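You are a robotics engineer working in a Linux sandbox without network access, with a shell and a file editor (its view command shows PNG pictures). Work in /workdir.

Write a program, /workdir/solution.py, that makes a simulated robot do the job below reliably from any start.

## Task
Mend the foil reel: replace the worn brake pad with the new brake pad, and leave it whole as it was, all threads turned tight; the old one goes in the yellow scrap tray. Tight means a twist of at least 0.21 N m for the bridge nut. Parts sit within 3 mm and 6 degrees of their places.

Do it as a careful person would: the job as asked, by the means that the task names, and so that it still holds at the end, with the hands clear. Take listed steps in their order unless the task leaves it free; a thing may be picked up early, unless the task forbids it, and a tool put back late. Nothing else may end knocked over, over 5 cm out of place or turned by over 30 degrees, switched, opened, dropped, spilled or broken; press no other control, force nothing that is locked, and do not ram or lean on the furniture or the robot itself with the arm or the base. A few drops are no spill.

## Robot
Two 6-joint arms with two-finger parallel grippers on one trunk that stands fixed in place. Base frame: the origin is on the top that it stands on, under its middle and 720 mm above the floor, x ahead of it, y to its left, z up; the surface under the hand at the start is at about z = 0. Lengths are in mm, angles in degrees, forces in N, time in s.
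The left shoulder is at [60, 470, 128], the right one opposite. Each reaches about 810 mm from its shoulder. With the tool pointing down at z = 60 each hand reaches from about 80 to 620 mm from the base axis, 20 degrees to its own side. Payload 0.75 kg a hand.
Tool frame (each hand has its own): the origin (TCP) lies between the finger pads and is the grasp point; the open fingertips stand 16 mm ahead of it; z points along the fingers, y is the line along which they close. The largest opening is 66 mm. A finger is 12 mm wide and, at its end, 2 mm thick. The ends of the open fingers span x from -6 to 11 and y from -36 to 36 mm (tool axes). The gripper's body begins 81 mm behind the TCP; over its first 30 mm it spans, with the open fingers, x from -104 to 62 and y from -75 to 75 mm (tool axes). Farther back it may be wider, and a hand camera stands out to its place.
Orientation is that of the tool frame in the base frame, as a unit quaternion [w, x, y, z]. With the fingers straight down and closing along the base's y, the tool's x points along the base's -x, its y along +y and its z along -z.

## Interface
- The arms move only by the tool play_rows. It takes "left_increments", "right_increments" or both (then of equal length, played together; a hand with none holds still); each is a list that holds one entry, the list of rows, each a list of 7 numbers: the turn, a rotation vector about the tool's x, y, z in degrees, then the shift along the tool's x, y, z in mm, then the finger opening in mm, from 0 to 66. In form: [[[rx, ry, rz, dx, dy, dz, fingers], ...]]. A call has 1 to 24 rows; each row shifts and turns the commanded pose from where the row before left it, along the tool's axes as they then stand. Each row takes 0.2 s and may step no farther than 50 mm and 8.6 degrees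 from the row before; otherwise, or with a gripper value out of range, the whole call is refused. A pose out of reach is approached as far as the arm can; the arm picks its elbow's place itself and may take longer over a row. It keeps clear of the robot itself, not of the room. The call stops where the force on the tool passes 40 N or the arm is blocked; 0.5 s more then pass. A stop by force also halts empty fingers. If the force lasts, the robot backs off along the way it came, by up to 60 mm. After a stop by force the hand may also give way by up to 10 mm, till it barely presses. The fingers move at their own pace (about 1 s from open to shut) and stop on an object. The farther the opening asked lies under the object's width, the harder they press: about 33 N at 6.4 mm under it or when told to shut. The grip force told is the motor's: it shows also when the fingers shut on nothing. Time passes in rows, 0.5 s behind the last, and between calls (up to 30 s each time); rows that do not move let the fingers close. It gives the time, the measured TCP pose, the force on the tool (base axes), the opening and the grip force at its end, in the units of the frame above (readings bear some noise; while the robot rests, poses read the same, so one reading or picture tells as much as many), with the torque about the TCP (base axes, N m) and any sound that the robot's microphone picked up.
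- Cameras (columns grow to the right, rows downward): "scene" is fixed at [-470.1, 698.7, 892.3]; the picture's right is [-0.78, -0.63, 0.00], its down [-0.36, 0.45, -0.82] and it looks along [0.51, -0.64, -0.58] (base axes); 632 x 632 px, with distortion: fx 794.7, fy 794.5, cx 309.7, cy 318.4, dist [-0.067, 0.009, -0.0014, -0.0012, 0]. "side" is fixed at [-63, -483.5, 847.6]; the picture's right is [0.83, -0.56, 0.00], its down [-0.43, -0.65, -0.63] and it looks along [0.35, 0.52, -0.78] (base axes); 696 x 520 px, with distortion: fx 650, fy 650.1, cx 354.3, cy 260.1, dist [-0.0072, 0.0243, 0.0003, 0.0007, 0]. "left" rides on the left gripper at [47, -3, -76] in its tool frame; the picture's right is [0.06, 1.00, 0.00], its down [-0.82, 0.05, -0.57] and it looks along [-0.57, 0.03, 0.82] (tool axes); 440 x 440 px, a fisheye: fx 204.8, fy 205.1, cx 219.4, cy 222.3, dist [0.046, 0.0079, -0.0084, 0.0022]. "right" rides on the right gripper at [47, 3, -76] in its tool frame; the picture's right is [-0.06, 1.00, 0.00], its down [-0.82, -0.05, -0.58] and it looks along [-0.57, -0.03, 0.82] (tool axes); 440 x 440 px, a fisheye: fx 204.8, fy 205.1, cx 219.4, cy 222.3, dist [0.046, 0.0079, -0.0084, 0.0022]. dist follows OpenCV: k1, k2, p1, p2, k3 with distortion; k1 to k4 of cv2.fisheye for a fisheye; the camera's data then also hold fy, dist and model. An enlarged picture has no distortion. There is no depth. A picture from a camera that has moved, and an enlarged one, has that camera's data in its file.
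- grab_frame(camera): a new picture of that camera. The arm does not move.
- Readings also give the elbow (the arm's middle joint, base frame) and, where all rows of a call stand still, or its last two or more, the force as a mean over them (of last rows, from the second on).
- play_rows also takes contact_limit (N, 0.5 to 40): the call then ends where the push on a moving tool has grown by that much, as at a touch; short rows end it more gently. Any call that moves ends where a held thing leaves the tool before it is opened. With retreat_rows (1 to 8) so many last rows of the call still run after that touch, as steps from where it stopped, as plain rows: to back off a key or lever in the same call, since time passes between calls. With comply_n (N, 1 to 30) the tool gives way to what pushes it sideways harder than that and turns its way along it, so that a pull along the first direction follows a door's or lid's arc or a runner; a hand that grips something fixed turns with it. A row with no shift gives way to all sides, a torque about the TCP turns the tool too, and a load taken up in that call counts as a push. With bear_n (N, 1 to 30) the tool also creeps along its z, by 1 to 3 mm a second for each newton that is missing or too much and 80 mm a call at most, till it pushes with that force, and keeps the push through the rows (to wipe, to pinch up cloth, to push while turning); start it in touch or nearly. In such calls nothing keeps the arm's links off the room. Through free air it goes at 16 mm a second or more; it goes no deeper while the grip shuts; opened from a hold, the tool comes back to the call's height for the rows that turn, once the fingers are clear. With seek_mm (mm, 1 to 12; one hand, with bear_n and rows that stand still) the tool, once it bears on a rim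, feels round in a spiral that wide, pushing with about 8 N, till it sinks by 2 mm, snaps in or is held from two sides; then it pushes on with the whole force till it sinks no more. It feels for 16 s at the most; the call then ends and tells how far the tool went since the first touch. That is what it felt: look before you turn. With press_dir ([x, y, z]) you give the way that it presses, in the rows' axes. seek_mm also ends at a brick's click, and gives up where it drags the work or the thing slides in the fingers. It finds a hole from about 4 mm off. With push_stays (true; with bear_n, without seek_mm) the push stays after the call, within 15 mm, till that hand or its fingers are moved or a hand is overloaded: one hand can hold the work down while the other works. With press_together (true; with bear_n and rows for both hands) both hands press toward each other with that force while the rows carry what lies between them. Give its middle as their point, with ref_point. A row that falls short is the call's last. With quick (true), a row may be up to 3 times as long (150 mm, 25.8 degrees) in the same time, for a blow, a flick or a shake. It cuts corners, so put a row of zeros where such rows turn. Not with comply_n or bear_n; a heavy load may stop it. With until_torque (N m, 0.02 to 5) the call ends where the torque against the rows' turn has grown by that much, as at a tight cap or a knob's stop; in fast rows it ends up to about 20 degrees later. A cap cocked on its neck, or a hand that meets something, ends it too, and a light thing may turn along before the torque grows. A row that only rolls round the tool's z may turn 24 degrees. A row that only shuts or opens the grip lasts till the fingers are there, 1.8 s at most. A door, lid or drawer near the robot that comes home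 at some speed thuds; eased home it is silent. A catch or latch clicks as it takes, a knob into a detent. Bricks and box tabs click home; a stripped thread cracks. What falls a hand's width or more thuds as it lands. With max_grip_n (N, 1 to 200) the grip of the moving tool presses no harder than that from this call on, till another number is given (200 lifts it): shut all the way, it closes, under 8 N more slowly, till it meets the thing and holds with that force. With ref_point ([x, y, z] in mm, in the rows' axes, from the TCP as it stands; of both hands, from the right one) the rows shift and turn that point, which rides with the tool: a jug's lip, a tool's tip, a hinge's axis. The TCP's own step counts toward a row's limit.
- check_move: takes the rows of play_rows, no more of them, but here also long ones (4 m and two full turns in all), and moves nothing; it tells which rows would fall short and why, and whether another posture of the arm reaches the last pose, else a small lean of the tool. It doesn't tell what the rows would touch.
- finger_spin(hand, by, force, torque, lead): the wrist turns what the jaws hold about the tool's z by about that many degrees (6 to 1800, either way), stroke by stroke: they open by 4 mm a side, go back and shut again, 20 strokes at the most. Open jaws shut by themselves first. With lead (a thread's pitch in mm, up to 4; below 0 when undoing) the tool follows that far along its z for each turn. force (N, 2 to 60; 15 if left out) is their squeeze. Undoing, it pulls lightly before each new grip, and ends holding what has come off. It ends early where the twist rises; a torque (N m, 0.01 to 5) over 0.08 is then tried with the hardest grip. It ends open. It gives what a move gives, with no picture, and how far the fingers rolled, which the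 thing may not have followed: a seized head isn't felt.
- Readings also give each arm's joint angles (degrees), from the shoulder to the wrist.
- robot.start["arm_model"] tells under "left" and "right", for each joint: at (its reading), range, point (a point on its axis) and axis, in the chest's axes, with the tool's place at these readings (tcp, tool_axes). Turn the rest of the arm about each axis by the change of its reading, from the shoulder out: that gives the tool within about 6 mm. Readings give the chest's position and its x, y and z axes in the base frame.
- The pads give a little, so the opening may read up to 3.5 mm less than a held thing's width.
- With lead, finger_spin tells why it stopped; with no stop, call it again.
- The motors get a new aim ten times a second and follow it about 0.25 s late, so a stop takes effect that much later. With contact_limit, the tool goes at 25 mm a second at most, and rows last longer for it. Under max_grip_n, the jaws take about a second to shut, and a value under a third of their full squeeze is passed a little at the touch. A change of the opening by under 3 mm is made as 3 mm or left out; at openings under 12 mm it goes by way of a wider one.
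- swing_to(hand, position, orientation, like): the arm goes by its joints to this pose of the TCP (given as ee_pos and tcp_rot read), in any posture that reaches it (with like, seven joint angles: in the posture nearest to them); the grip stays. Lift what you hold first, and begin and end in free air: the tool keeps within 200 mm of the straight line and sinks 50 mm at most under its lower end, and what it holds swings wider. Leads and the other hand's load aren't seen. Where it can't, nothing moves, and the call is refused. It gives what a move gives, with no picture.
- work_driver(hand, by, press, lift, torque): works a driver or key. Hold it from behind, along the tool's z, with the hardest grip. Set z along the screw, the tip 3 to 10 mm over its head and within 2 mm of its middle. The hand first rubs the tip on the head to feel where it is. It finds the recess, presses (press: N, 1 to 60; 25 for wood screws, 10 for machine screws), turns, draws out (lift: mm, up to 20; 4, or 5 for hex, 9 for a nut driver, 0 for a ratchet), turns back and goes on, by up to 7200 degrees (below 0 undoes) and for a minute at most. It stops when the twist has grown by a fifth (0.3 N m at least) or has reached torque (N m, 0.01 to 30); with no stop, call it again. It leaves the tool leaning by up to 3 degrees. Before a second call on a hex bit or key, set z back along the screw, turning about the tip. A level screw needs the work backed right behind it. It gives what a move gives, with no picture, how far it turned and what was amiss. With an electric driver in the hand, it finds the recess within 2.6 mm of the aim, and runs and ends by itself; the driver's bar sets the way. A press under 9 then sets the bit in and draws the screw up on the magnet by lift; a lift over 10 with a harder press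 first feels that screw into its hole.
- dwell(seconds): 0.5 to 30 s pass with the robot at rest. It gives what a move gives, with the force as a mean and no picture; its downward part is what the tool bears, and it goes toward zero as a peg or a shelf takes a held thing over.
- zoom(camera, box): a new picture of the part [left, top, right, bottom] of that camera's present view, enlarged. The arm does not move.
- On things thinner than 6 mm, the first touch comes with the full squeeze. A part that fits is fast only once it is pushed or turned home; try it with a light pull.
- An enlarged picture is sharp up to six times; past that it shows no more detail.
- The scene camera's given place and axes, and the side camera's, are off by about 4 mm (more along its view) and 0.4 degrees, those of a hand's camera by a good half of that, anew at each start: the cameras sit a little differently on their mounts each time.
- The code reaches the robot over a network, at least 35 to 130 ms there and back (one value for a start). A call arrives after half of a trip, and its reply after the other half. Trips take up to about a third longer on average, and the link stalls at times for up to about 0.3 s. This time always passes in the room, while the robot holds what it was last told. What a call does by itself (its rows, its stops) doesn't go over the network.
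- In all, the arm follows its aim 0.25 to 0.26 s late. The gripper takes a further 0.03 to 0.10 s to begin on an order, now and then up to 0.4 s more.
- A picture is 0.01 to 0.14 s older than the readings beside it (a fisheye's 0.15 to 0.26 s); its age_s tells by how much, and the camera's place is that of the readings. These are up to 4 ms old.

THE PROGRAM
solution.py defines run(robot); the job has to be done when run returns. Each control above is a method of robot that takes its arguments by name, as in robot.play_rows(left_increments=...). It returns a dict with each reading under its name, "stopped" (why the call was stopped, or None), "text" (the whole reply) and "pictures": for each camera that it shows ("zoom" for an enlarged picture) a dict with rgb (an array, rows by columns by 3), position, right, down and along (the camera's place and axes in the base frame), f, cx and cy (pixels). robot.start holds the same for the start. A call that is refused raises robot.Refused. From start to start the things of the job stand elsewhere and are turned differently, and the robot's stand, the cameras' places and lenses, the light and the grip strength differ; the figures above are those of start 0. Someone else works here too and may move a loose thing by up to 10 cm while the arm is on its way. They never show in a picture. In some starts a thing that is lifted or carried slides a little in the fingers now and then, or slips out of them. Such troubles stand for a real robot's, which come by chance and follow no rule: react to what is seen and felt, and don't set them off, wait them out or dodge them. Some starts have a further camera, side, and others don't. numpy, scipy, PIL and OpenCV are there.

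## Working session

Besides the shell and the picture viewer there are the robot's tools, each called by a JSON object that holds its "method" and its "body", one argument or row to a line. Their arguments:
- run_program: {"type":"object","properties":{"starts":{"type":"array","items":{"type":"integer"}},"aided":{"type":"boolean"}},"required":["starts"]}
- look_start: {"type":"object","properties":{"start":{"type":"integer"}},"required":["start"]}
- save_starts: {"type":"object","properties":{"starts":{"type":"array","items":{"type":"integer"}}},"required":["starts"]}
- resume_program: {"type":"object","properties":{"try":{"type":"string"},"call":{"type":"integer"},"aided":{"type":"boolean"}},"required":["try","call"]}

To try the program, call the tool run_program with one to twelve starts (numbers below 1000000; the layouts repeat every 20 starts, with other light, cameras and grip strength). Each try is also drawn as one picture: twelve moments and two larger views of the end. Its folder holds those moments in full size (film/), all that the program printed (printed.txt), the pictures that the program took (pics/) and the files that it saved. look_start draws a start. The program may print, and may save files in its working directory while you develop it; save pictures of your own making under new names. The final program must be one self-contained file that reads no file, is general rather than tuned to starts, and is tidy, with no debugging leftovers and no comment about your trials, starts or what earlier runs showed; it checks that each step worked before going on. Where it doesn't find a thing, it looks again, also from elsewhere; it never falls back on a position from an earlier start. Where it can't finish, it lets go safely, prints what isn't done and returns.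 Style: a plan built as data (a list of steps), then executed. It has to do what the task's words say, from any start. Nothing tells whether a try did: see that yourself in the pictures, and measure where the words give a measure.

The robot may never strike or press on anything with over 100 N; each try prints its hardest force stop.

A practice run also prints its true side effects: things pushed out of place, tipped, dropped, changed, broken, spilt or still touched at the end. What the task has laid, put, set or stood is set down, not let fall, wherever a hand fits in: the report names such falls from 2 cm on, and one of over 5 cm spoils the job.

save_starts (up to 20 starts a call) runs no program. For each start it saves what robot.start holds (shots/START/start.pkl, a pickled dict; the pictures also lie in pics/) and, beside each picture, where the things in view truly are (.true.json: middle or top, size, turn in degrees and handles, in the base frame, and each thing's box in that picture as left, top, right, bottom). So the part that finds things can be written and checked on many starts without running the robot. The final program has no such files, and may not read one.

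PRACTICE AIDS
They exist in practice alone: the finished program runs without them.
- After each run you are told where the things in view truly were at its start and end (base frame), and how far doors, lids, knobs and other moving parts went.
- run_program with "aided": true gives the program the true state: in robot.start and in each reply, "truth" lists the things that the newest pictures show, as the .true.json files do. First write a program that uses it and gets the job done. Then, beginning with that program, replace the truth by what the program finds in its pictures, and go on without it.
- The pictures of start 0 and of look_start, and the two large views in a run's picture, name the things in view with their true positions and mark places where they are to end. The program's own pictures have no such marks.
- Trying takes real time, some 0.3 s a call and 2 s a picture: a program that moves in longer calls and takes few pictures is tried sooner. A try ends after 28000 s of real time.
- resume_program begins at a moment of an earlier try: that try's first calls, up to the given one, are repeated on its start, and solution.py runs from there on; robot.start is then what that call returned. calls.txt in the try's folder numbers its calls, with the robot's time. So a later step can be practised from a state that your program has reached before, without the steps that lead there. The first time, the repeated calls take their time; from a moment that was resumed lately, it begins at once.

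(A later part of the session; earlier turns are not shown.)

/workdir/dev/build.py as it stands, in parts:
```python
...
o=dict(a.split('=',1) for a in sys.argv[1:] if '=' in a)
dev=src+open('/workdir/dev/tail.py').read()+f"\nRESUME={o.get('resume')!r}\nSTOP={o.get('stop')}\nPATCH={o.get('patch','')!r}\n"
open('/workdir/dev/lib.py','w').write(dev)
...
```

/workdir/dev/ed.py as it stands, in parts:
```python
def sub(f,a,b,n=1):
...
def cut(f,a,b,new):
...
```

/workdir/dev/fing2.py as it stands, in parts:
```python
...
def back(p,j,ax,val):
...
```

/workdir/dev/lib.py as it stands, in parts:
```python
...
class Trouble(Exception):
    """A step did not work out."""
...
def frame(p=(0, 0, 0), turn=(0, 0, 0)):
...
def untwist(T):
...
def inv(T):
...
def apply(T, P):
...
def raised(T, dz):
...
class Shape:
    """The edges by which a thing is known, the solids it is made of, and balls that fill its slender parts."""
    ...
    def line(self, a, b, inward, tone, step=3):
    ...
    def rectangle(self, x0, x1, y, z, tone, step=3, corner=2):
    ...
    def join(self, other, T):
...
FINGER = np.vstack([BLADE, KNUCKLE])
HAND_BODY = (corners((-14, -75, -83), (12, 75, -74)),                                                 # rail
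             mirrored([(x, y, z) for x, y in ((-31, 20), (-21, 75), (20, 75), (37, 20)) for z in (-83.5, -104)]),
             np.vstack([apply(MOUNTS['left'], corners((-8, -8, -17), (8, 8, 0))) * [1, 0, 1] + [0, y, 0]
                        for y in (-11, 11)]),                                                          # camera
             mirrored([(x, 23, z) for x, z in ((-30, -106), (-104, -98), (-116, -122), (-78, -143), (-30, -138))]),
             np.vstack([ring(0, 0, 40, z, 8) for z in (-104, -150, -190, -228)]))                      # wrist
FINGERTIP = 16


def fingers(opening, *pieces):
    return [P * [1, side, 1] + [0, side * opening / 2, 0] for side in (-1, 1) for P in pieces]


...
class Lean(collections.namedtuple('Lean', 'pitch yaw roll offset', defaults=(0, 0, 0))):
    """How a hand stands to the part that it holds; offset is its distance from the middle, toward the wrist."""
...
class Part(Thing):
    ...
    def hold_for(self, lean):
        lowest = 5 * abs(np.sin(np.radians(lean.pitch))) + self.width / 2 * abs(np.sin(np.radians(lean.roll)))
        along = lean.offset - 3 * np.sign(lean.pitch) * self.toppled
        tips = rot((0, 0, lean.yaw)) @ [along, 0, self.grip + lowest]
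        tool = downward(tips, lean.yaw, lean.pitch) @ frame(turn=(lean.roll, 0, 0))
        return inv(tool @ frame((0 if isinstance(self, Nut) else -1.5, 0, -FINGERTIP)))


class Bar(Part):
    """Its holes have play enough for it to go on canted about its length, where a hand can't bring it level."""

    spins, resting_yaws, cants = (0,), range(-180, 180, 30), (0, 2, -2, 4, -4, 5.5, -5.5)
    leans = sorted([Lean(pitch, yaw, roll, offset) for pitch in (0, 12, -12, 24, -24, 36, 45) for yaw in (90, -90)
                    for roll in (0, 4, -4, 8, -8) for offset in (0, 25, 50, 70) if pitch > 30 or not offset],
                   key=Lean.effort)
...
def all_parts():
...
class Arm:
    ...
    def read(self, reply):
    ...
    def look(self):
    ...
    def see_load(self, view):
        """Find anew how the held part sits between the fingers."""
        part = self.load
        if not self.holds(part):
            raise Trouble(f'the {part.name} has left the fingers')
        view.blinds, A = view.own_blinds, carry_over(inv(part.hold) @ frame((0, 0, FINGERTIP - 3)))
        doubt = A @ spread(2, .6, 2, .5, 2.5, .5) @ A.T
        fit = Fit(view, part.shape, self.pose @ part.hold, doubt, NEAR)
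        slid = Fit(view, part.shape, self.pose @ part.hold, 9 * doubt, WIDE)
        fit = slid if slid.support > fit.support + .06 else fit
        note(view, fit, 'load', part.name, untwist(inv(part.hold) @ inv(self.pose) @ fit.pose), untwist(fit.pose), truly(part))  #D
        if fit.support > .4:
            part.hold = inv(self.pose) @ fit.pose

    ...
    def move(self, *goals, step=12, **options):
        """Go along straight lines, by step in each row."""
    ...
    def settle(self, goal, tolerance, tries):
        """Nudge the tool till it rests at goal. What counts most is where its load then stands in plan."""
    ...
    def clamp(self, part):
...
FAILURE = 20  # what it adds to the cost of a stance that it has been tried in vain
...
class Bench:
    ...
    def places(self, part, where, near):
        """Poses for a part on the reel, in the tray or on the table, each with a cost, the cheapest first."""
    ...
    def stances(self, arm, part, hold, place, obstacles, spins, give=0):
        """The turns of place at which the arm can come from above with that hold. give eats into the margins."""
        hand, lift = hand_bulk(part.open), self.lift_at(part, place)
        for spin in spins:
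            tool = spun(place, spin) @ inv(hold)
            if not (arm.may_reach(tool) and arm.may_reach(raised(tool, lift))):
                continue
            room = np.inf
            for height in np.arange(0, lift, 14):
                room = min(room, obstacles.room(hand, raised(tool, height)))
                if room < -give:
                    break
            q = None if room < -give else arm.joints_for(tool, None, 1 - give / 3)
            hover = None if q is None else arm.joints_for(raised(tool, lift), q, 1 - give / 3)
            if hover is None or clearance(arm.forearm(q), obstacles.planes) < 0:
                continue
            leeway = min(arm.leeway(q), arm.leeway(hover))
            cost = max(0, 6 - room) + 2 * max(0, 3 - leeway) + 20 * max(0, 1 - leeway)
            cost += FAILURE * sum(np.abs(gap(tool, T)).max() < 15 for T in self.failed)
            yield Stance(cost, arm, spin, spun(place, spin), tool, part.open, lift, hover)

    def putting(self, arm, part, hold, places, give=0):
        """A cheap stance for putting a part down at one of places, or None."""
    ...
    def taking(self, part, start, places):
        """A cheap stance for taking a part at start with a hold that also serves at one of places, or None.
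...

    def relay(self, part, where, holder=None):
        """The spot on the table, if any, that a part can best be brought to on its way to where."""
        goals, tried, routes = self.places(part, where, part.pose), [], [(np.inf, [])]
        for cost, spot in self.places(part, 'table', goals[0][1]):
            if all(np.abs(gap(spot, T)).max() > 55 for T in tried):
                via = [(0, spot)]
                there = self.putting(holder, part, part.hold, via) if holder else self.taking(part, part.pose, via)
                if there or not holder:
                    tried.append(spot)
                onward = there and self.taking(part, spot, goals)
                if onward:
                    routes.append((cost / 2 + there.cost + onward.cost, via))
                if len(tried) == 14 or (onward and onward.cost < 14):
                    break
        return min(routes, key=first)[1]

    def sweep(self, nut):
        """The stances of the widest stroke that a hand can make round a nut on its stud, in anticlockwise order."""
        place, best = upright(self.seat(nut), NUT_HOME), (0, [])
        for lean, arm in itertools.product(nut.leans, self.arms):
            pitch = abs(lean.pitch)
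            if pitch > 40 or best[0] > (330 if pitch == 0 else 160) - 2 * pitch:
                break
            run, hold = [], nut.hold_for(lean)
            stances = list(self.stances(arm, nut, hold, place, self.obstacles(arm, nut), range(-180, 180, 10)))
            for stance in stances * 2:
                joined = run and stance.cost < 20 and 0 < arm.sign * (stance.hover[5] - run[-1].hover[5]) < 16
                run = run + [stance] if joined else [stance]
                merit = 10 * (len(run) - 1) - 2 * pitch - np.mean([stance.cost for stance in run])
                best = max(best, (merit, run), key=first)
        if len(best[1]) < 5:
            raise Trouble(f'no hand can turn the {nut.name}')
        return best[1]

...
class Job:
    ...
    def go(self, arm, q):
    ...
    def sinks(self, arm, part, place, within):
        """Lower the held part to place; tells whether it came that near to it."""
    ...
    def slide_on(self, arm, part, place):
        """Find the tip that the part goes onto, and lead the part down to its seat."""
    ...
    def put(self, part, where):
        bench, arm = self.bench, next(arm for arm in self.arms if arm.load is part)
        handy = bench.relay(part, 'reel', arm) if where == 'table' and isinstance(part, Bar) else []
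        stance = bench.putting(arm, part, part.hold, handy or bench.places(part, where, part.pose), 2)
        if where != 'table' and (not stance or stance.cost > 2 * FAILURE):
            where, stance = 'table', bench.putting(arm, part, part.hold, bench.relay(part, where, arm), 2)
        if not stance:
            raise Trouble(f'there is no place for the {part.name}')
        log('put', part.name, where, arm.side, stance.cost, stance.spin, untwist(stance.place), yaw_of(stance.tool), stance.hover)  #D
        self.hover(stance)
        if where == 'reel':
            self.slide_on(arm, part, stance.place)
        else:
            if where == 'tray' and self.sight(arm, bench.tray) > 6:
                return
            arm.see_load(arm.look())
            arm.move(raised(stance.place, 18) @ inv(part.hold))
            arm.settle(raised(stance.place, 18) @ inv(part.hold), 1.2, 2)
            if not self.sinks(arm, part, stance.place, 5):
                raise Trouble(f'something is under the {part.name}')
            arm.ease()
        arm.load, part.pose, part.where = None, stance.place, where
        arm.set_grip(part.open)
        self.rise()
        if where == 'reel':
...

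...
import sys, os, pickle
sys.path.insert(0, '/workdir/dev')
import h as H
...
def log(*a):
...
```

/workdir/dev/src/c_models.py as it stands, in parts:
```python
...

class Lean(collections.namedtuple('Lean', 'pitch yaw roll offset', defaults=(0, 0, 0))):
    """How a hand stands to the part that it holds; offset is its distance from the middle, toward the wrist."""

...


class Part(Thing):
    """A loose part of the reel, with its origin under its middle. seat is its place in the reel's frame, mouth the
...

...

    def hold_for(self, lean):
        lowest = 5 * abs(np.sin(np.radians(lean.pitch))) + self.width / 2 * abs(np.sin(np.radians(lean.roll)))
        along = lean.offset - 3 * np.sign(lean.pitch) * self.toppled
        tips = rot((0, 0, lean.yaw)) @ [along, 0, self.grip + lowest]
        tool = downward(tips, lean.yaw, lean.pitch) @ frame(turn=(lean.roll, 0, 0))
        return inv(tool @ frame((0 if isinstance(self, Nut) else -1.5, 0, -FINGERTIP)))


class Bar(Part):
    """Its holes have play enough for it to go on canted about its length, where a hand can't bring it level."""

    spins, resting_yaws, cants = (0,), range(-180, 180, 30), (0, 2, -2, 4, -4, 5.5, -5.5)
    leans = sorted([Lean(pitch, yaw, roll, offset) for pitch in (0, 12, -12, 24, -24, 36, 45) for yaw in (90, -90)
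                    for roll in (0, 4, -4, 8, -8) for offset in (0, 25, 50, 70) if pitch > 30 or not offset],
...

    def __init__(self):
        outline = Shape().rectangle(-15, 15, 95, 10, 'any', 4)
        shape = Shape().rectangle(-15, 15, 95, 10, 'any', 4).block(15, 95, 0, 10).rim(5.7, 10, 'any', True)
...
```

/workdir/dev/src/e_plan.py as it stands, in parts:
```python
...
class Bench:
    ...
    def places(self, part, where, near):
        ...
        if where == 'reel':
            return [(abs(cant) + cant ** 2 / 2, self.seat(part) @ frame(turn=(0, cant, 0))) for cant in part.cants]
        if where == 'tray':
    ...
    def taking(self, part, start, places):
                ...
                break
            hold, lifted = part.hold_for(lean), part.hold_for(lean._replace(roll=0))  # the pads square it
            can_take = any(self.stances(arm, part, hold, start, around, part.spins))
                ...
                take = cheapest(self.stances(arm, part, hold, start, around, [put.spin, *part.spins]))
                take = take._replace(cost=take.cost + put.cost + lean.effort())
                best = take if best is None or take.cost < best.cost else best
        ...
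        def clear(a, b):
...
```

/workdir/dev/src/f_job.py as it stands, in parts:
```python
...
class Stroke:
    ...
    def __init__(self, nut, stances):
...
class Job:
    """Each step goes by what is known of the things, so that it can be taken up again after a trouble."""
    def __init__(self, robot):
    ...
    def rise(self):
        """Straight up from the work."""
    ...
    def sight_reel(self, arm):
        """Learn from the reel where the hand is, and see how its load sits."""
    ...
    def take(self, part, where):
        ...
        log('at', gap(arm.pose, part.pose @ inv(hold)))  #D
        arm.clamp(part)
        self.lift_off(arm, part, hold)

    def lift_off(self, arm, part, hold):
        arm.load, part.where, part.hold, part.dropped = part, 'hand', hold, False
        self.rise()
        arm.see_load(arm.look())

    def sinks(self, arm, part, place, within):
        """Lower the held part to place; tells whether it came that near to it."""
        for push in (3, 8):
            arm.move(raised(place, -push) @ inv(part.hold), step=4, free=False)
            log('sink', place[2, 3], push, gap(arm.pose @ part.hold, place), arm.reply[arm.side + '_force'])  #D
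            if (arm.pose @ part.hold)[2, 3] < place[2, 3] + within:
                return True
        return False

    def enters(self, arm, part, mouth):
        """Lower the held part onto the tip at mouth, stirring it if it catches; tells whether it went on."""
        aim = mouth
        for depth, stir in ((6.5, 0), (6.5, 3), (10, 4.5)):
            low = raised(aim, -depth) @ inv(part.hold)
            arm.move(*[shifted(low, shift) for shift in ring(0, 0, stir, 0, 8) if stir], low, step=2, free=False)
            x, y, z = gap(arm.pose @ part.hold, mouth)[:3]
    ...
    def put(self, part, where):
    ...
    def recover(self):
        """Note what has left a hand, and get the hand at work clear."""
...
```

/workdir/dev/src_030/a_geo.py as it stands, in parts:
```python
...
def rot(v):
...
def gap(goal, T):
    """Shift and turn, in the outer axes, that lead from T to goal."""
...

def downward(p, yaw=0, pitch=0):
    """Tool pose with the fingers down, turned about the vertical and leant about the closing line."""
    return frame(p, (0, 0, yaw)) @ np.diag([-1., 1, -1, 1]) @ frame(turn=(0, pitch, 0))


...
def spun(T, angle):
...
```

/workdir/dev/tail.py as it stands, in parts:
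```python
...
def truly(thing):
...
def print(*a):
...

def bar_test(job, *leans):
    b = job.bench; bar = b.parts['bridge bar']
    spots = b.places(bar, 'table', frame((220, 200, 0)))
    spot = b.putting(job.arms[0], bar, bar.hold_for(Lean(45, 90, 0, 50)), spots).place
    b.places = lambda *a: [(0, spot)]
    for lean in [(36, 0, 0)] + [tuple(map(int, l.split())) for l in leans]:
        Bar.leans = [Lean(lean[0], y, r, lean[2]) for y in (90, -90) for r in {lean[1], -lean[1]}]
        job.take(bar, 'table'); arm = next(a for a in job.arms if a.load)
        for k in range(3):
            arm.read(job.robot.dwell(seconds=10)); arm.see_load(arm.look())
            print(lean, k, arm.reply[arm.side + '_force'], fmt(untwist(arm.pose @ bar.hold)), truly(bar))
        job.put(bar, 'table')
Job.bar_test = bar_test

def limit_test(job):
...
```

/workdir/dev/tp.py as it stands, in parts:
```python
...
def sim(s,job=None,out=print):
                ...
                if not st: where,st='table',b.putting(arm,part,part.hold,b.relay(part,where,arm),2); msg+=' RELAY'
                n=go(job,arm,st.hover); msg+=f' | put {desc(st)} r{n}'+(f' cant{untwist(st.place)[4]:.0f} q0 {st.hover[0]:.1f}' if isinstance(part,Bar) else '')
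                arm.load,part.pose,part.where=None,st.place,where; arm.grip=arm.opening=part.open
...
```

```bash
cd /workdir; cat > /tmp/e5.py <<'EOF'
import sys; sys.path.insert(0,'/workdir/dev')
from ed import *
sub('c_models.py',"""def fingers(opening, *pieces):""","""def headroom(tool):
    \"\"\"The height of the lowest point of the hand's body.\"\"\"
    return apply(tool, np.vstack(HAND_BODY))[:, 2].min()


def fingers(opening, *pieces):""")
sub('c_models.py',"""        return inv(tool @ frame((0 if isinstance(self, Nut) else -1.5, 0, -FINGERTIP)))
""","""        return inv(tool @ frame((0 if isinstance(self, Nut) else -1.5, 0, -FINGERTIP)))

    def landing(self):
        \"\"\"The hold to reckon with for setting it down: however it has slid, the hand must stay above the table.\"\"\"
        holds = (PADS @ frame(turn=(0, angle, 0)) @ inv(PADS) @ self.hold for angle in sorted(range(-90, 91), key=abs))
        hold = next((hold for hold in holds if headroom(inv(hold)) > 22), self.hold)
        tips = apply(inv(hold), np.vstack(fingers(self.open, FINGER)))[:, 2].min()
        return hold @ frame((0, 0, min(0, tips)))
""")
sub('c_models.py',"FINGERTIP = 16\n","FINGERTIP = 16\nPADS = frame((0, 0, FINGERTIP - 3))  # where a held part pivots\n")
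sub('d_arm.py',"frame((0, 0, FINGERTIP - 3))","PADS")
sub('e_plan.py',"            room = np.inf\n","            room = headroom(tool) - 12\n")
sub('e_plan.py',"self.putting(holder, part, part.hold, via) if holder else self.taking(part, part.pose, via)","self.putting(holder, part, hold, via) if holder else self.taking(part, part.pose, via)")
sub('e_plan.py',"""    def relay(self, part, where, holder=None):""","""    def relay(self, part, where, holder=None, hold=None):""")
sub('e_plan.py',"""    def sweep(self, nut):""","""    def setting(self, arm, part, where):
        \"\"\"Where a held part goes next on its way to where, and the stance for that.\"\"\"
        landing, spots = part.landing(), []
        if where != 'table':
            hold = part.hold if where == 'reel' else landing
            stance = self.putting(arm, part, hold, self.places(part, where, part.pose), 2)
            if stance and stance.cost < 2 * FAILURE:
                return where, stance
        if where != 'table' or isinstance(part, Bar):  # the bar needs a spot from which it gets back
            spots = self.relay(part, 'tray' if where == 'tray' else 'reel', arm, landing)
        stance = self.putting(arm, part, landing, spots or self.places(part, 'table', part.pose), 2)
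        if not stance:
            raise Trouble(f'there is no place for the {part.name}')
        return 'table', stance

    def sweep(self, nut):""")
cut('f_job.py',"        handy = bench.relay(","        log('put'","        where, stance = bench.setting(arm, part, where)\n        place = stance.tool @ part.hold\n")
sub('f_job.py',"self.slide_on(arm, part, stance.place)","self.slide_on(arm, part, place)")
sub('f_job.py',"""            arm.move(raised(stance.place, 18) @ inv(part.hold))
            arm.settle(raised(stance.place, 18) @ inv(part.hold), 1.2, 2)
            if not self.sinks(arm, part, stance.place, 5):""","""            arm.move(raised(place, 18) @ inv(part.hold))
            arm.settle(raised(place, 18) @ inv(part.hold), 1.2, 2)
            if not self.sinks(arm, part, place, 5):""")
s=open('/workdir/dev/tp.py').read()
i=s.index("                handy="); j=s.index("                n=go(job,arm,st.hover); msg+=f' | put")
s=s[:i]+"                where,st=b.setting(arm,part,goal); msg+=' RELAY'*(where!=goal)\n"+s[j:]
open('/workdir/dev/tp.py','w').write(s)
EOF
python /tmp/e5.py; python dev/build.py lib; python - <<'EOF'
import sys; sys.path.insert(0,'/workdir/dev')
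from lib import *
for p in all_parts().values():
    p.pose=np.eye(4); out=[]
    for lean in ([Lean(45,90),Lean(36,90),Lean(45,90,8)] if isinstance(p,Bar) else [Lean(0),Lean(38),Lean(45),Lean(-45),Lean(52),Lean(-52)]):
        p.hold=p.hold_for(lean); out.append(f'{lean.pitch}: {headroom(inv(p.hold)):.0f} {untwist(inv(p.hold)@p.landing()).round(1)[[2,3,4]]}')
    sys.stdout.write(p.name+' '+' | '.join(out)+'\n')
EOF
cat runs/033_start179/checkpoints.txt
```

```text
worn pad 0: 89 [0. 0. 0.] | 38: 30 [0. 0. 0.] | 45: 12 [0.2 0.  4. ] | -45: 30 [0. 0. 0.] | 52: -7 [ 0.7  0.  11. ] | -52: 18 [ 0.1  0.  -3. ]
new pad 0: 89 [0. 0. 0.] | 38: 30 [0. 0. 0.] | 45: 12 [0.2 0.  4. ] | -45: 30 [0. 0. 0.] | 52: -7 [ 0.7  0.  11. ] | -52: 18 [ 0.1  0.  -3. ]
bridge bar 45: 11 [ 0.3 -5.   0. ] | 36: 35 [0. 0. 0.] | 45: 10 [ 0.3 -5.  -0.5]
left nut 0: 92 [0. 0. 0.] | 38: 34 [0. 0. 0.] | 45: 16 [0.1 0.  3. ] | -45: 32 [0. 0. 0.] | 52: -3 [ 0.6  0.  10. ] | -52: 20 [ 0.1  0.  -2. ]
right nut 0: 92 [0. 0. 0.] | 38: 34 [0. 0. 0.] | 45: 16 [0.1 0.  3. ] | -45: 32 [0. 0. 0.] | 52: -3 [ 0.6  0.  10. ] | -52: 20 [ 0.1  0.  -2. ]
hub 0: 117 [0. 0. 0.] | 38: 58 [0. 0. 0.] | 45: 40 [0. 0. 0.] | -45: 58 [0. 0. 0.] | 52: 21 [0.1 0.  1. ] | -52: 46 [0. 0. 0.]
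foil roll 0: 117 [0. 0. 0.] | 38: 58 [0. 0. 0.] | 45: 40 [0. 0. 0.] | -45: 58 [0. 0. 0.] | 52: 21 [0.1 0.  1. ] | -52: 46 [0. 0. 0.]
flange 0: 93 [0. 0. 0.] | 38: 34 [0. 0. 0.] | 45: 16 [0.2 0.  3. ] | -45: 34 [0. 0. 0.] | 52: -3 [ 0.7  0.  10. ] | -52: 23 [0. 0. 0.]
spring 0: 91 [0. 0. 0.] | 38: 32 [0. 0. 0.] | 45: 14 [0.2 0.  4. ] | -45: 32 [0. 0. 0.] | 52: -5 [ 0.8  0.  11. ] | -52: 20 [ 0.1  0.  -2. ]
01 call 27
02 call 126
03 call 223
```

```bash
cd /workdir; cat > /tmp/e6.py <<'EOF'
import sys; sys.path.insert(0,'/workdir/dev')
from ed import *
sub('e_plan.py',"headroom(tool) - 12\n","headroom(tool) - 11\n")
sub('c_models.py',"(0, 12, -12, 24, -24, 36, 45)","(0, 12, -12, 24, -24, 36, 42)")
EOF
python /tmp/e6.py; python dev/build.py lib; (python dev/tp.py 2 19 15 0 1 3 4 5 6 7 > /tmp/tpa.txt 2>&1 &  python dev/tp.py 8 9 10 11 12 13 14 16 17 18 > /tmp/tpb.txt 2>&1; wait); cat /tmp/tpa.txt /tmp/tpb.txt | grep "^ 2 .*bar\|^19.*bar\|^15.*bar\|^14.*bar\|total\|FAIL\|RELAY\|Error"; python dev/build.py resume=/workdir/runs/033_start179/ck_03.pkl
```

```text
 2 bring bridge bar table     take r c31.0 yaw  -85 pitch  36 roll -6 at(130,0,-0) r23 (36, -90, 8, 0) | put r c 0.3 yaw  -90 pitch  36 roll  0 at(240,-40,-0) r10 cant0 q0 59.2 21.2s
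 2 bring bridge bar reel      take r c32.7 yaw  -90 pitch  42 roll  0 at(240,-40,-0) r42 (42, -90, 0, 50) | put r c 7.2 yaw  -90 pitch  42 roll -2 at(130,0,-0) r10 cant2 q0 74.6 1.8s
2 total 42s
19 bring bridge bar table     take l c30.9 yaw   85 pitch  36 roll  6 at(130,0,-0) r36 (36, 90, -8, 0) | put l c 0.3 yaw  -60 pitch  36 roll  0 at(340,360,-150) r35 cant-0 q0 32.7 27.1s
19 bring bridge bar reel      take l c32.4 yaw  -60 pitch  42 roll  0 at(340,360,-150) r29 (42, 90, 0, 50) | put l c 7.2 yaw   90 pitch  42 roll  2 at(130,0,-0) r45 cant2 q0 74.6 2.0s
19 total 49s
15 bring bridge bar table     take l c26.8 yaw   87 pitch  24 roll  7 at(130,50,-0) r36 (24, 90, -8, 0) | put l c 1.3 yaw   60 pitch  24 roll  0 at(280,380,-30) r24 cant0 q0 2.7 17.5s
15 bring bridge bar reel      take l c19.6 yaw   60 pitch  42 roll  0 at(280,380,-30) r27 (42, 90, 0, 25) | put l c 2.7 yaw   90 pitch  42 roll  0 at(130,50,-0) r24 cant0 q0 74.4 1.6s
15 total 40s
0 total 17s
1 total 12s
3 total 11s
4 total 9s
5 total 9s
6 total 9s
7 total 13s
8 total 18s
9 total 10s
10 total 19s
11 bring worn pad tray        take l c13.5 yaw -180 pitch -17 roll  0 at(230,50,-180) r42 RELAY | put l c 2.1 yaw  -70 pitch -17 roll  0 at(340,-60,110) r22 take r c 3.9 yaw  110 pitch   0 roll  0 at(340,-60,110) r38 | put r c 2.4 yaw  -32 pitch   0 roll  0 at(147,-157,-32) r24 6.1s
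11 total 14s
12 total 12s
13 total 11s
14 bring bridge bar table     take l c15.9 yaw   90 pitch  12 roll  0 at(180,0,-0) r28 (12, 90, 0, 0) | put l c 1.1 yaw   -0 pitch  12 roll  0 at(320,300,-90) r19 cant0 q0 29.0 1.6s
14 bring bridge bar reel      take l c 7.6 yaw   -0 pitch  12 roll  0 at(320,300,-90) r27 (12, 90, 0, 0) | put l c 2.5 yaw   90 pitch  12 roll  0 at(180,0,-0) r19 cant0 q0 74.2 0.8s
14 total 15s
16 total 17s
17 total 14s
18 total 9s
```

{"method": "resume_program", "body": {
  "try": "033_start179",
  "call": 223,
  "aided": true
}}

```text
start 179: the program ran to its end; ended at 686 s after 33 calls; force stops 0; side effects: none; picture: runs/034_start179/film.png
truly, at the start (base frame, mm): new brake pad middle [172.0, 193.0, 5.0], turned -96.0 degrees; reel hub middle [130.0, 0.0, 54.0], turned -90.0 degrees; narrow foil roll middle [130.0, 0.0, 57.0], turned -90.0 degrees; reel flange middle [130.0, 0.0, 89.0], turned -90.0 degrees; brake spring middle [130.0, 0.0, 104.0], turned -90.0 degrees; bridge bar middle [130.0, 0.0, 117.0], turned -90.0 degrees; bridge nut middle [130.0, 80.0, 129.0], turned -90.0 degrees; bridge nut middle [130.0, -80.0, 129.0], turned -90.0 degrees; worn brake pad middle [130.0, 0.0, 23.0], turned -90.0 degrees; yellow scrap tray top [49.0, -178.0, 4.0], turned -101.0 degrees; leaflet middle [335.0, -86.0, 133.0], turned -83.0 degrees; yellow scrap tray middle [49.0, -178.0, 14.0], turned -101.0 degrees
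truly, at the end (base frame, mm): new brake pad middle [172.0, 193.0, 5.0], turned -96.0 degrees; reel hub middle [130.0, 0.0, 54.0], turned -90.0 degrees; narrow foil roll middle [130.0, 0.0, 57.0], turned -90.0 degrees; reel flange middle [130.0, 0.0, 89.0], turned -90.0 degrees; brake spring middle [130.0, 0.0, 104.0], turned -90.0 degrees; bridge bar middle [92.0, -11.0, 105.0], turned -61.0 degrees; bridge nut middle [281.0, 218.0, 7.0], turned 50.0 degrees; bridge nut middle [183.0, -259.0, 7.0], turned -34.0 degrees; worn brake pad middle [130.0, 0.0, 23.0], turned -90.0 degrees; yellow scrap tray top [49.0, -178.0, 4.0], turned -101.0 degrees; leaflet middle [335.0, -86.0, 133.0], turned -83.0 degrees; yellow scrap tray middle [49.0, -178.0, 14.0], turned -101.0 degrees
bring bridge bar table: the left arm was stopped in row 5 (left hand): the held thing left the tool
bring bridge bar table: there is no way to bring the bridge bar to the table
bring bridge bar table: there is no way to bring the bridge bar to the table
bring bridge bar table: there is no way to bring the bridge bar to the table
bring bridge bar table: there is no way to bring the bridge bar to the table
bring bridge bar table: there is no way to bring the bridge bar to the table
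bring bridge bar table: there is no way to bring the bridge bar to the table
bring bridge bar table: there is no way to bring the bridge bar to the table
Not done: bring bridge bar table; bring spring table; bring flange table; bring foil roll table; bring hub table; bring worn pad tray; bring new pad reel; bring hub reel; bring foil roll reel; bring flange reel; bring spring reel; bring bridge bar reel; bring left nut reel; tighten left nut; bring right nut reel; tighten right nut; rest
```

```bash
cd /workdir; cut -c1-220 runs/034_start179/log.txt | head -30; ls runs/034_start179/fits
```

```text
#223 ===== 3 ('bring', 'bridge bar', 'table') t 329.90 562.70 cpu 0.56
#223 take bridge bar left 34.92 0 85.39 36.76 [74.2 -1.0 111.6 24.9 38.9 147.1]
#227 learn left [1.5 0.6 0.4 0.0 -0.2 0.1] sup 0.57 n 291
#229 learn left [-0.0 0.1 0.1 0.0 0.0 -0.0] sup 0.56 n 281
#235 at [-1.2 0.4 -0.2 0.1 0.1 -0.2]
#236 clamp bridge bar 29.90 29.00
#238 load bridge bar [0.1 1.9 -3.9 8.0 -0.7 -1.6] [130.8 -0.9 138.6 8.2 -0.0 -0.7] T[([132.0, -2.0, 141.0], -92.0, 12)] sup 0.46 n 155
#238 put bridge bar table left 1.03 0 [380.0 300.0 0.0 0.0 0.0 0.0] 85.95 [2.3 8.9 117.9 40.9 67.6 70.8]
#238 way 2 1 [4, 4] [-11.8, 40.0]
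#239 PRINT bring bridge bar table: the left arm was stopped in row 5 (left hand): the held thing left the tool
#247 learn left [-0.3 0.1 -0.3 0.1 0.1 -0.0] sup 0.54 n 540
#247 tip bridge bar [-0.3 0.1 2.4 1.5 -0.7 0.0] T[([92.0, -11.0, 105.0], -61.0, 10)] sup 0.24 n 123
#247 search bridge bar 4 False 0.50 [103.4 -2.8 7.5 0.0 0.0 30.2] T[([92.0, -11.0, 105.0], -61.0, 10)]
#250 search bridge bar 1 False 0.39 [76.7 -21.8 7.5 0.0 0.0 31.8] T[([92.0, -11.0, 105.0], -61.0, 10)]
#252 search bridge bar 1 False 0.36 [93.4 -34.2 7.5 0.0 0.0 0.6] T[([92.0, -11.0, 105.0], -61.0, 10)]
#252 search bridge bar 4 False 0.53 [127.0 45.5 7.5 0.0 0.0 37.1] T[([92.0, -11.0, 105.0], -61.0, 10)]
#255 search bridge bar 1 False 0.56 [98.7 26.5 7.5 0.0 0.0 27.9] T[([92.0, -11.0, 105.0], -61.0, 10)]
#255 PRINT bring bridge bar table: there is no way to bring the bridge bar to the table
#255 PRINT bring bridge bar table: there is no way to bring the bridge bar to the table
#255 PRINT bring bridge bar table: there is no way to bring the bridge bar to the table
#255 PRINT bring bridge bar table: there is no way to bring the bridge bar to the table
#255 PRINT bring bridge bar table: there is no way to bring the bridge bar to the table
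#255 PRINT bring bridge bar table: there is no way to bring the bridge bar to the table
#255 PRINT bring bridge bar table: there is no way to bring the bridge bar to the table
#255 PRINT Not done: bring bridge bar table; bring spring table; bring flange table; bring foil roll table; bring hub table; bring worn pad tray; bring new pad reel; bring hub reel; bring foil roll reel; bring flange ree
0227_learn.jpg
0227_learn.pkl
0229_learn.jpg
0229_learn.pkl
0238_load.jpg
0238_load.pkl
0247_learn.jpg
0247_learn.pkl
0247_tip.jpg
0247_tip.pkl
```

View /workdir/runs/034_start179/film.png

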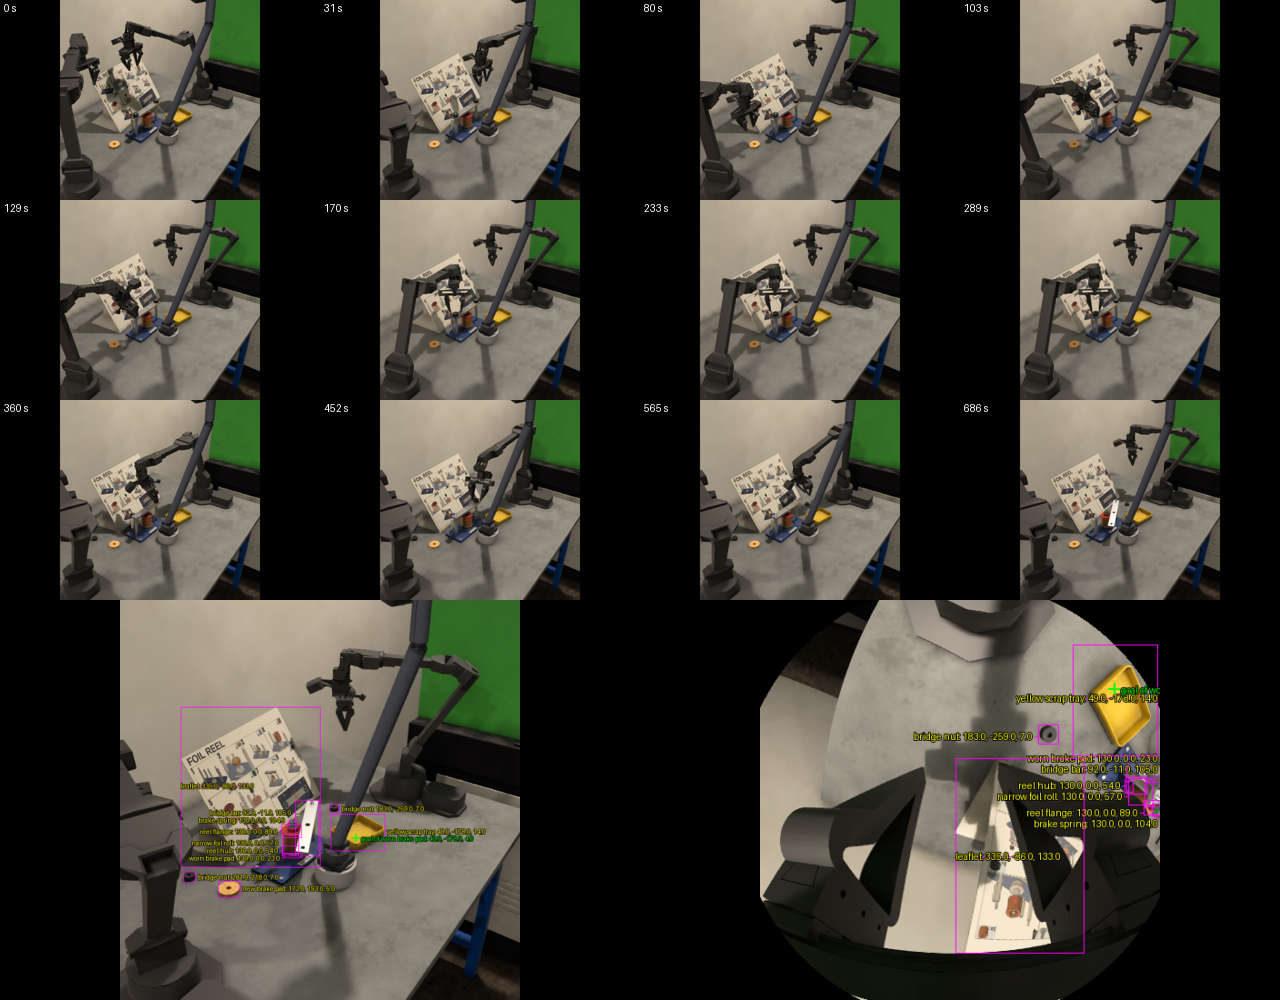

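```bash
cd /workdir; cat > /tmp/e7.py <<'EOF'
import sys; sys.path.insert(0,'/workdir/dev')
from ed import *
cut('c_models.py',"class Lean(","class Part(",'''def cant_cost(cant):
    return abs(cant) + cant ** 2 / 2


class Lean(collections.namedtuple('Lean', 'pitch yaw cant offset', defaults=(0, 0, 0))):
    """How a hand stands to the part that it holds; offset is its distance from the middle, toward the wrist."""

    def effort(self):
        return abs(self.pitch) / 3 + cant_cost(self.cant) + (self.offset / 15) ** 2


''')
cut('c_models.py',"    def hold_for(","    def landing(",'''    def hold_for(self, lean):
        lowest = 5 * abs(np.sin(np.radians(lean.pitch))) + self.width / 2 * abs(np.sin(np.radians(lean.cant)))
        along = lean.offset - 3 * np.sign(lean.pitch) * self.toppled
        tips = rot((0, 0, lean.yaw)) @ [along, 0, self.grip + lowest]
        tool = downward(tips, lean.yaw) @ frame(turn=(lean.cant, 0, 0)) @ frame(turn=(0, lean.pitch, 0))
        return inv(tool @ frame((0 if isinstance(self, Nut) else -1.5, 0, -FINGERTIP)))

''')
sub('c_models.py','''def downward''','''def downward''',0)
sub('a_geo.py','''def downward(p, yaw=0, pitch=0):
    """Tool pose with the fingers down, turned about the vertical and leant about the closing line."""
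    return frame(p, (0, 0, yaw)) @ np.diag([-1., 1, -1, 1]) @ frame(turn=(0, pitch, 0))
''','''def downward(p, yaw=0):
    """Tool pose with the fingers down, turned about the vertical."""
    return frame(p, (0, 0, yaw)) @ np.diag([-1., 1, -1, 1])
''')
cut('c_models.py','''    """Its holes have play''',"    def __init__(self):\n        outline = Shape().rectangle(-15",'''    """Its holes have play enough for it to go on and off canted about its length, where no hand gets it level."""

    spins, resting_yaws, cants = (0,), range(-180, 180, 30), CANTS
    leans = sorted([Lean(pitch, yaw, cant, offset) for pitch in (0, 12, -12, 24, -24, 36, 42) for yaw in (90, -90)
                    for cant in CANTS for offset in (0, 25, 50, 70) if pitch > 30 or not offset], key=Lean.effort)

''')
sub('c_models.py',"def cant_cost(cant):","CANTS = (0, 2, -2, 4, -4, 5.5, -5.5)\n\n\ndef cant_cost(cant):")
sub('e_plan.py',"[(abs(cant) + cant ** 2 / 2, self.seat","[(cant_cost(cant), self.seat")
sub('e_plan.py',"lean._replace(roll=0)","lean._replace(cant=0)")
sub('e_plan.py',"take = take._replace(cost=take.cost + put.cost + lean.effort())","take = take._replace(cost=take.cost + put.cost + lean.effort(),\n                                     place=spun(take.tool @ lifted, -take.spin))")
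sub('f_job.py',"""        arm.clamp(part)
        self.lift_off(arm, part, hold)

    def lift_off(self, arm, part, hold):
        arm.load, part.where, part.hold, part.dropped = part, 'hand', hold, False
        self.rise()
        arm.see_load(arm.look())
""","""        arm.clamp(part)
        self.lift_off(arm, part, inv(stance.tool) @ stance.place)

    def lift_off(self, arm, part, hold):
        on_studs = isinstance(part, Bar) and part.where == 'reel'
        arm.load, part.where, part.hold, part.dropped = part, 'hand', hold, False
        if on_studs:
            self.draw_off(arm, part)
        self.rise()
        arm.see_load(arm.look())

    def draw_off(self, arm, bar):
        \"\"\"Lead the bar up its studs bit by bit, keeping it level. If it binds and tips in the fingers, put it back.\"\"\"
        seat, hold = self.stance.place, bar.hold
        for height in (7, 14, 21, 30):
            arm.move(raised(seat, height) @ inv(bar.hold), step=3, free=False)
            self.sight_reel(arm)
            log('draw', height, gap(arm.pose @ bar.hold, seat), untwist(inv(hold) @ bar.hold), arm.reply[arm.side + '_force'], truly(bar))  #D
            if abs(gap(arm.pose @ bar.hold, seat)[3]) > 4 and height < 30:
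                arm.move(seat @ inv(hold), step=3, free=False)
                arm.load, bar.where = None, 'reel'
                raise Trouble('the bridge bar binds on its studs')
""")
s=open('/workdir/dev/tp.py').read().replace('roll=0','cant=0'); open('/workdir/dev/tp.py','w').write(s)
s=open('/workdir/dev/tail.py').read()
s=s[:s.index('def bar_test')]+'''def bar_test(job, *leans):
    b = job.bench; bar = b.parts['bridge bar']
    for l in leans:
        p, c, o = map(float, l.split())
        Bar.leans = [Lean(p, y, r, o) for y in (90, -90) for r in {c, -c}]
        log('-----', l); b.failed.clear()
        try:
            job.take(bar, 'table'); job.put(bar, 'reel')
        except Trouble as e:
            print(l, e); job.recover()
        if bar.where != 'reel':
            print('bar is', bar.where); return
Job.bar_test = bar_test
'''
open('/workdir/dev/tail.py','w').write(s)
EOF
python /tmp/e7.py; grep -n "downward(" dev/src/*.py | cut -c1-170; python dev/build.py resume=/workdir/runs/033_start179/ck_03.pkl stop=3 patch="job.bar_test(*3*['42 4 50','42 2 70','42 5.5 50','42 4 70','42 9 0', '42 7 25'])"
```

```text
dev/src/a_geo.py:87:def downward(p, yaw=0):
dev/src/c_models.py:166:        tool = downward(tips, lean.yaw) @ frame(turn=(lean.cant, 0, 0)) @ frame(turn=(0, lean.pitch, 0))
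dev/src/d_arm.py:66:        self.home = self.joints_for(downward((240, self.sign * 390, 220), -30 * self.sign))
dev/src/f_job.py:124:            q = arm.joints_for(downward(point, yaw), None, 1)
```

{"method": "resume_program", "body": {
  "try": "033_start179",
  "call": 223,
  "aided": true
}}

```text
start 179: the program ran to its end; ended at 691 s after 119 calls; force stops 1, the hardest at 40 N; side effects: fr bridge is still touched; picture: runs/035_start179/film.png
truly, at the start (base frame, mm): new brake pad middle [172.0, 193.0, 5.0], turned -96.0 degrees; reel hub middle [130.0, 0.0, 54.0], turned -90.0 degrees; narrow foil roll middle [130.0, 0.0, 57.0], turned -90.0 degrees; reel flange middle [130.0, 0.0, 89.0], turned -90.0 degrees; brake spring middle [130.0, 0.0, 104.0], turned -90.0 degrees; bridge bar middle [130.0, 0.0, 117.0], turned -90.0 degrees; bridge nut middle [130.0, 80.0, 129.0], turned -90.0 degrees; bridge nut middle [130.0, -80.0, 129.0], turned -90.0 degrees; worn brake pad middle [130.0, 0.0, 23.0], turned -90.0 degrees; yellow scrap tray top [49.0, -178.0, 4.0], turned -101.0 degrees; leaflet middle [335.0, -86.0, 133.0], turned -83.0 degrees; yellow scrap tray middle [49.0, -178.0, 14.0], turned -101.0 degrees
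truly, at the end (base frame, mm): new brake pad middle [172.0, 193.0, 5.0], turned -96.0 degrees; reel hub middle [130.0, 0.0, 54.0], turned -90.0 degrees; narrow foil roll middle [130.0, 0.0, 57.0], turned -90.0 degrees; reel flange middle [130.0, 0.0, 89.0], turned -90.0 degrees; brake spring middle [130.0, 0.0, 104.0], turned -90.0 degrees; bridge bar middle [128.0, -2.0, 138.0], turned -89.0 degrees; bridge nut middle [281.0, 218.0, 7.0], turned 50.0 degrees; bridge nut middle [183.0, -259.0, 7.0], turned -34.0 degrees; worn brake pad middle [130.0, 0.0, 23.0], turned -90.0 degrees; yellow scrap tray top [49.0, -178.0, 4.0], turned -101.0 degrees; leaflet middle [335.0, -86.0, 133.0], turned -83.0 degrees; yellow scrap tray middle [49.0, -178.0, 14.0], turned -101.0 degrees
42 2 70 the bridge bar binds on its studs
42 4 70 the left arm was stopped in row 1 (left hand): the force on the tool passed its limit at 40 N (the readings are from after the stop)
bar is hand
stopped as asked cpu 8
```

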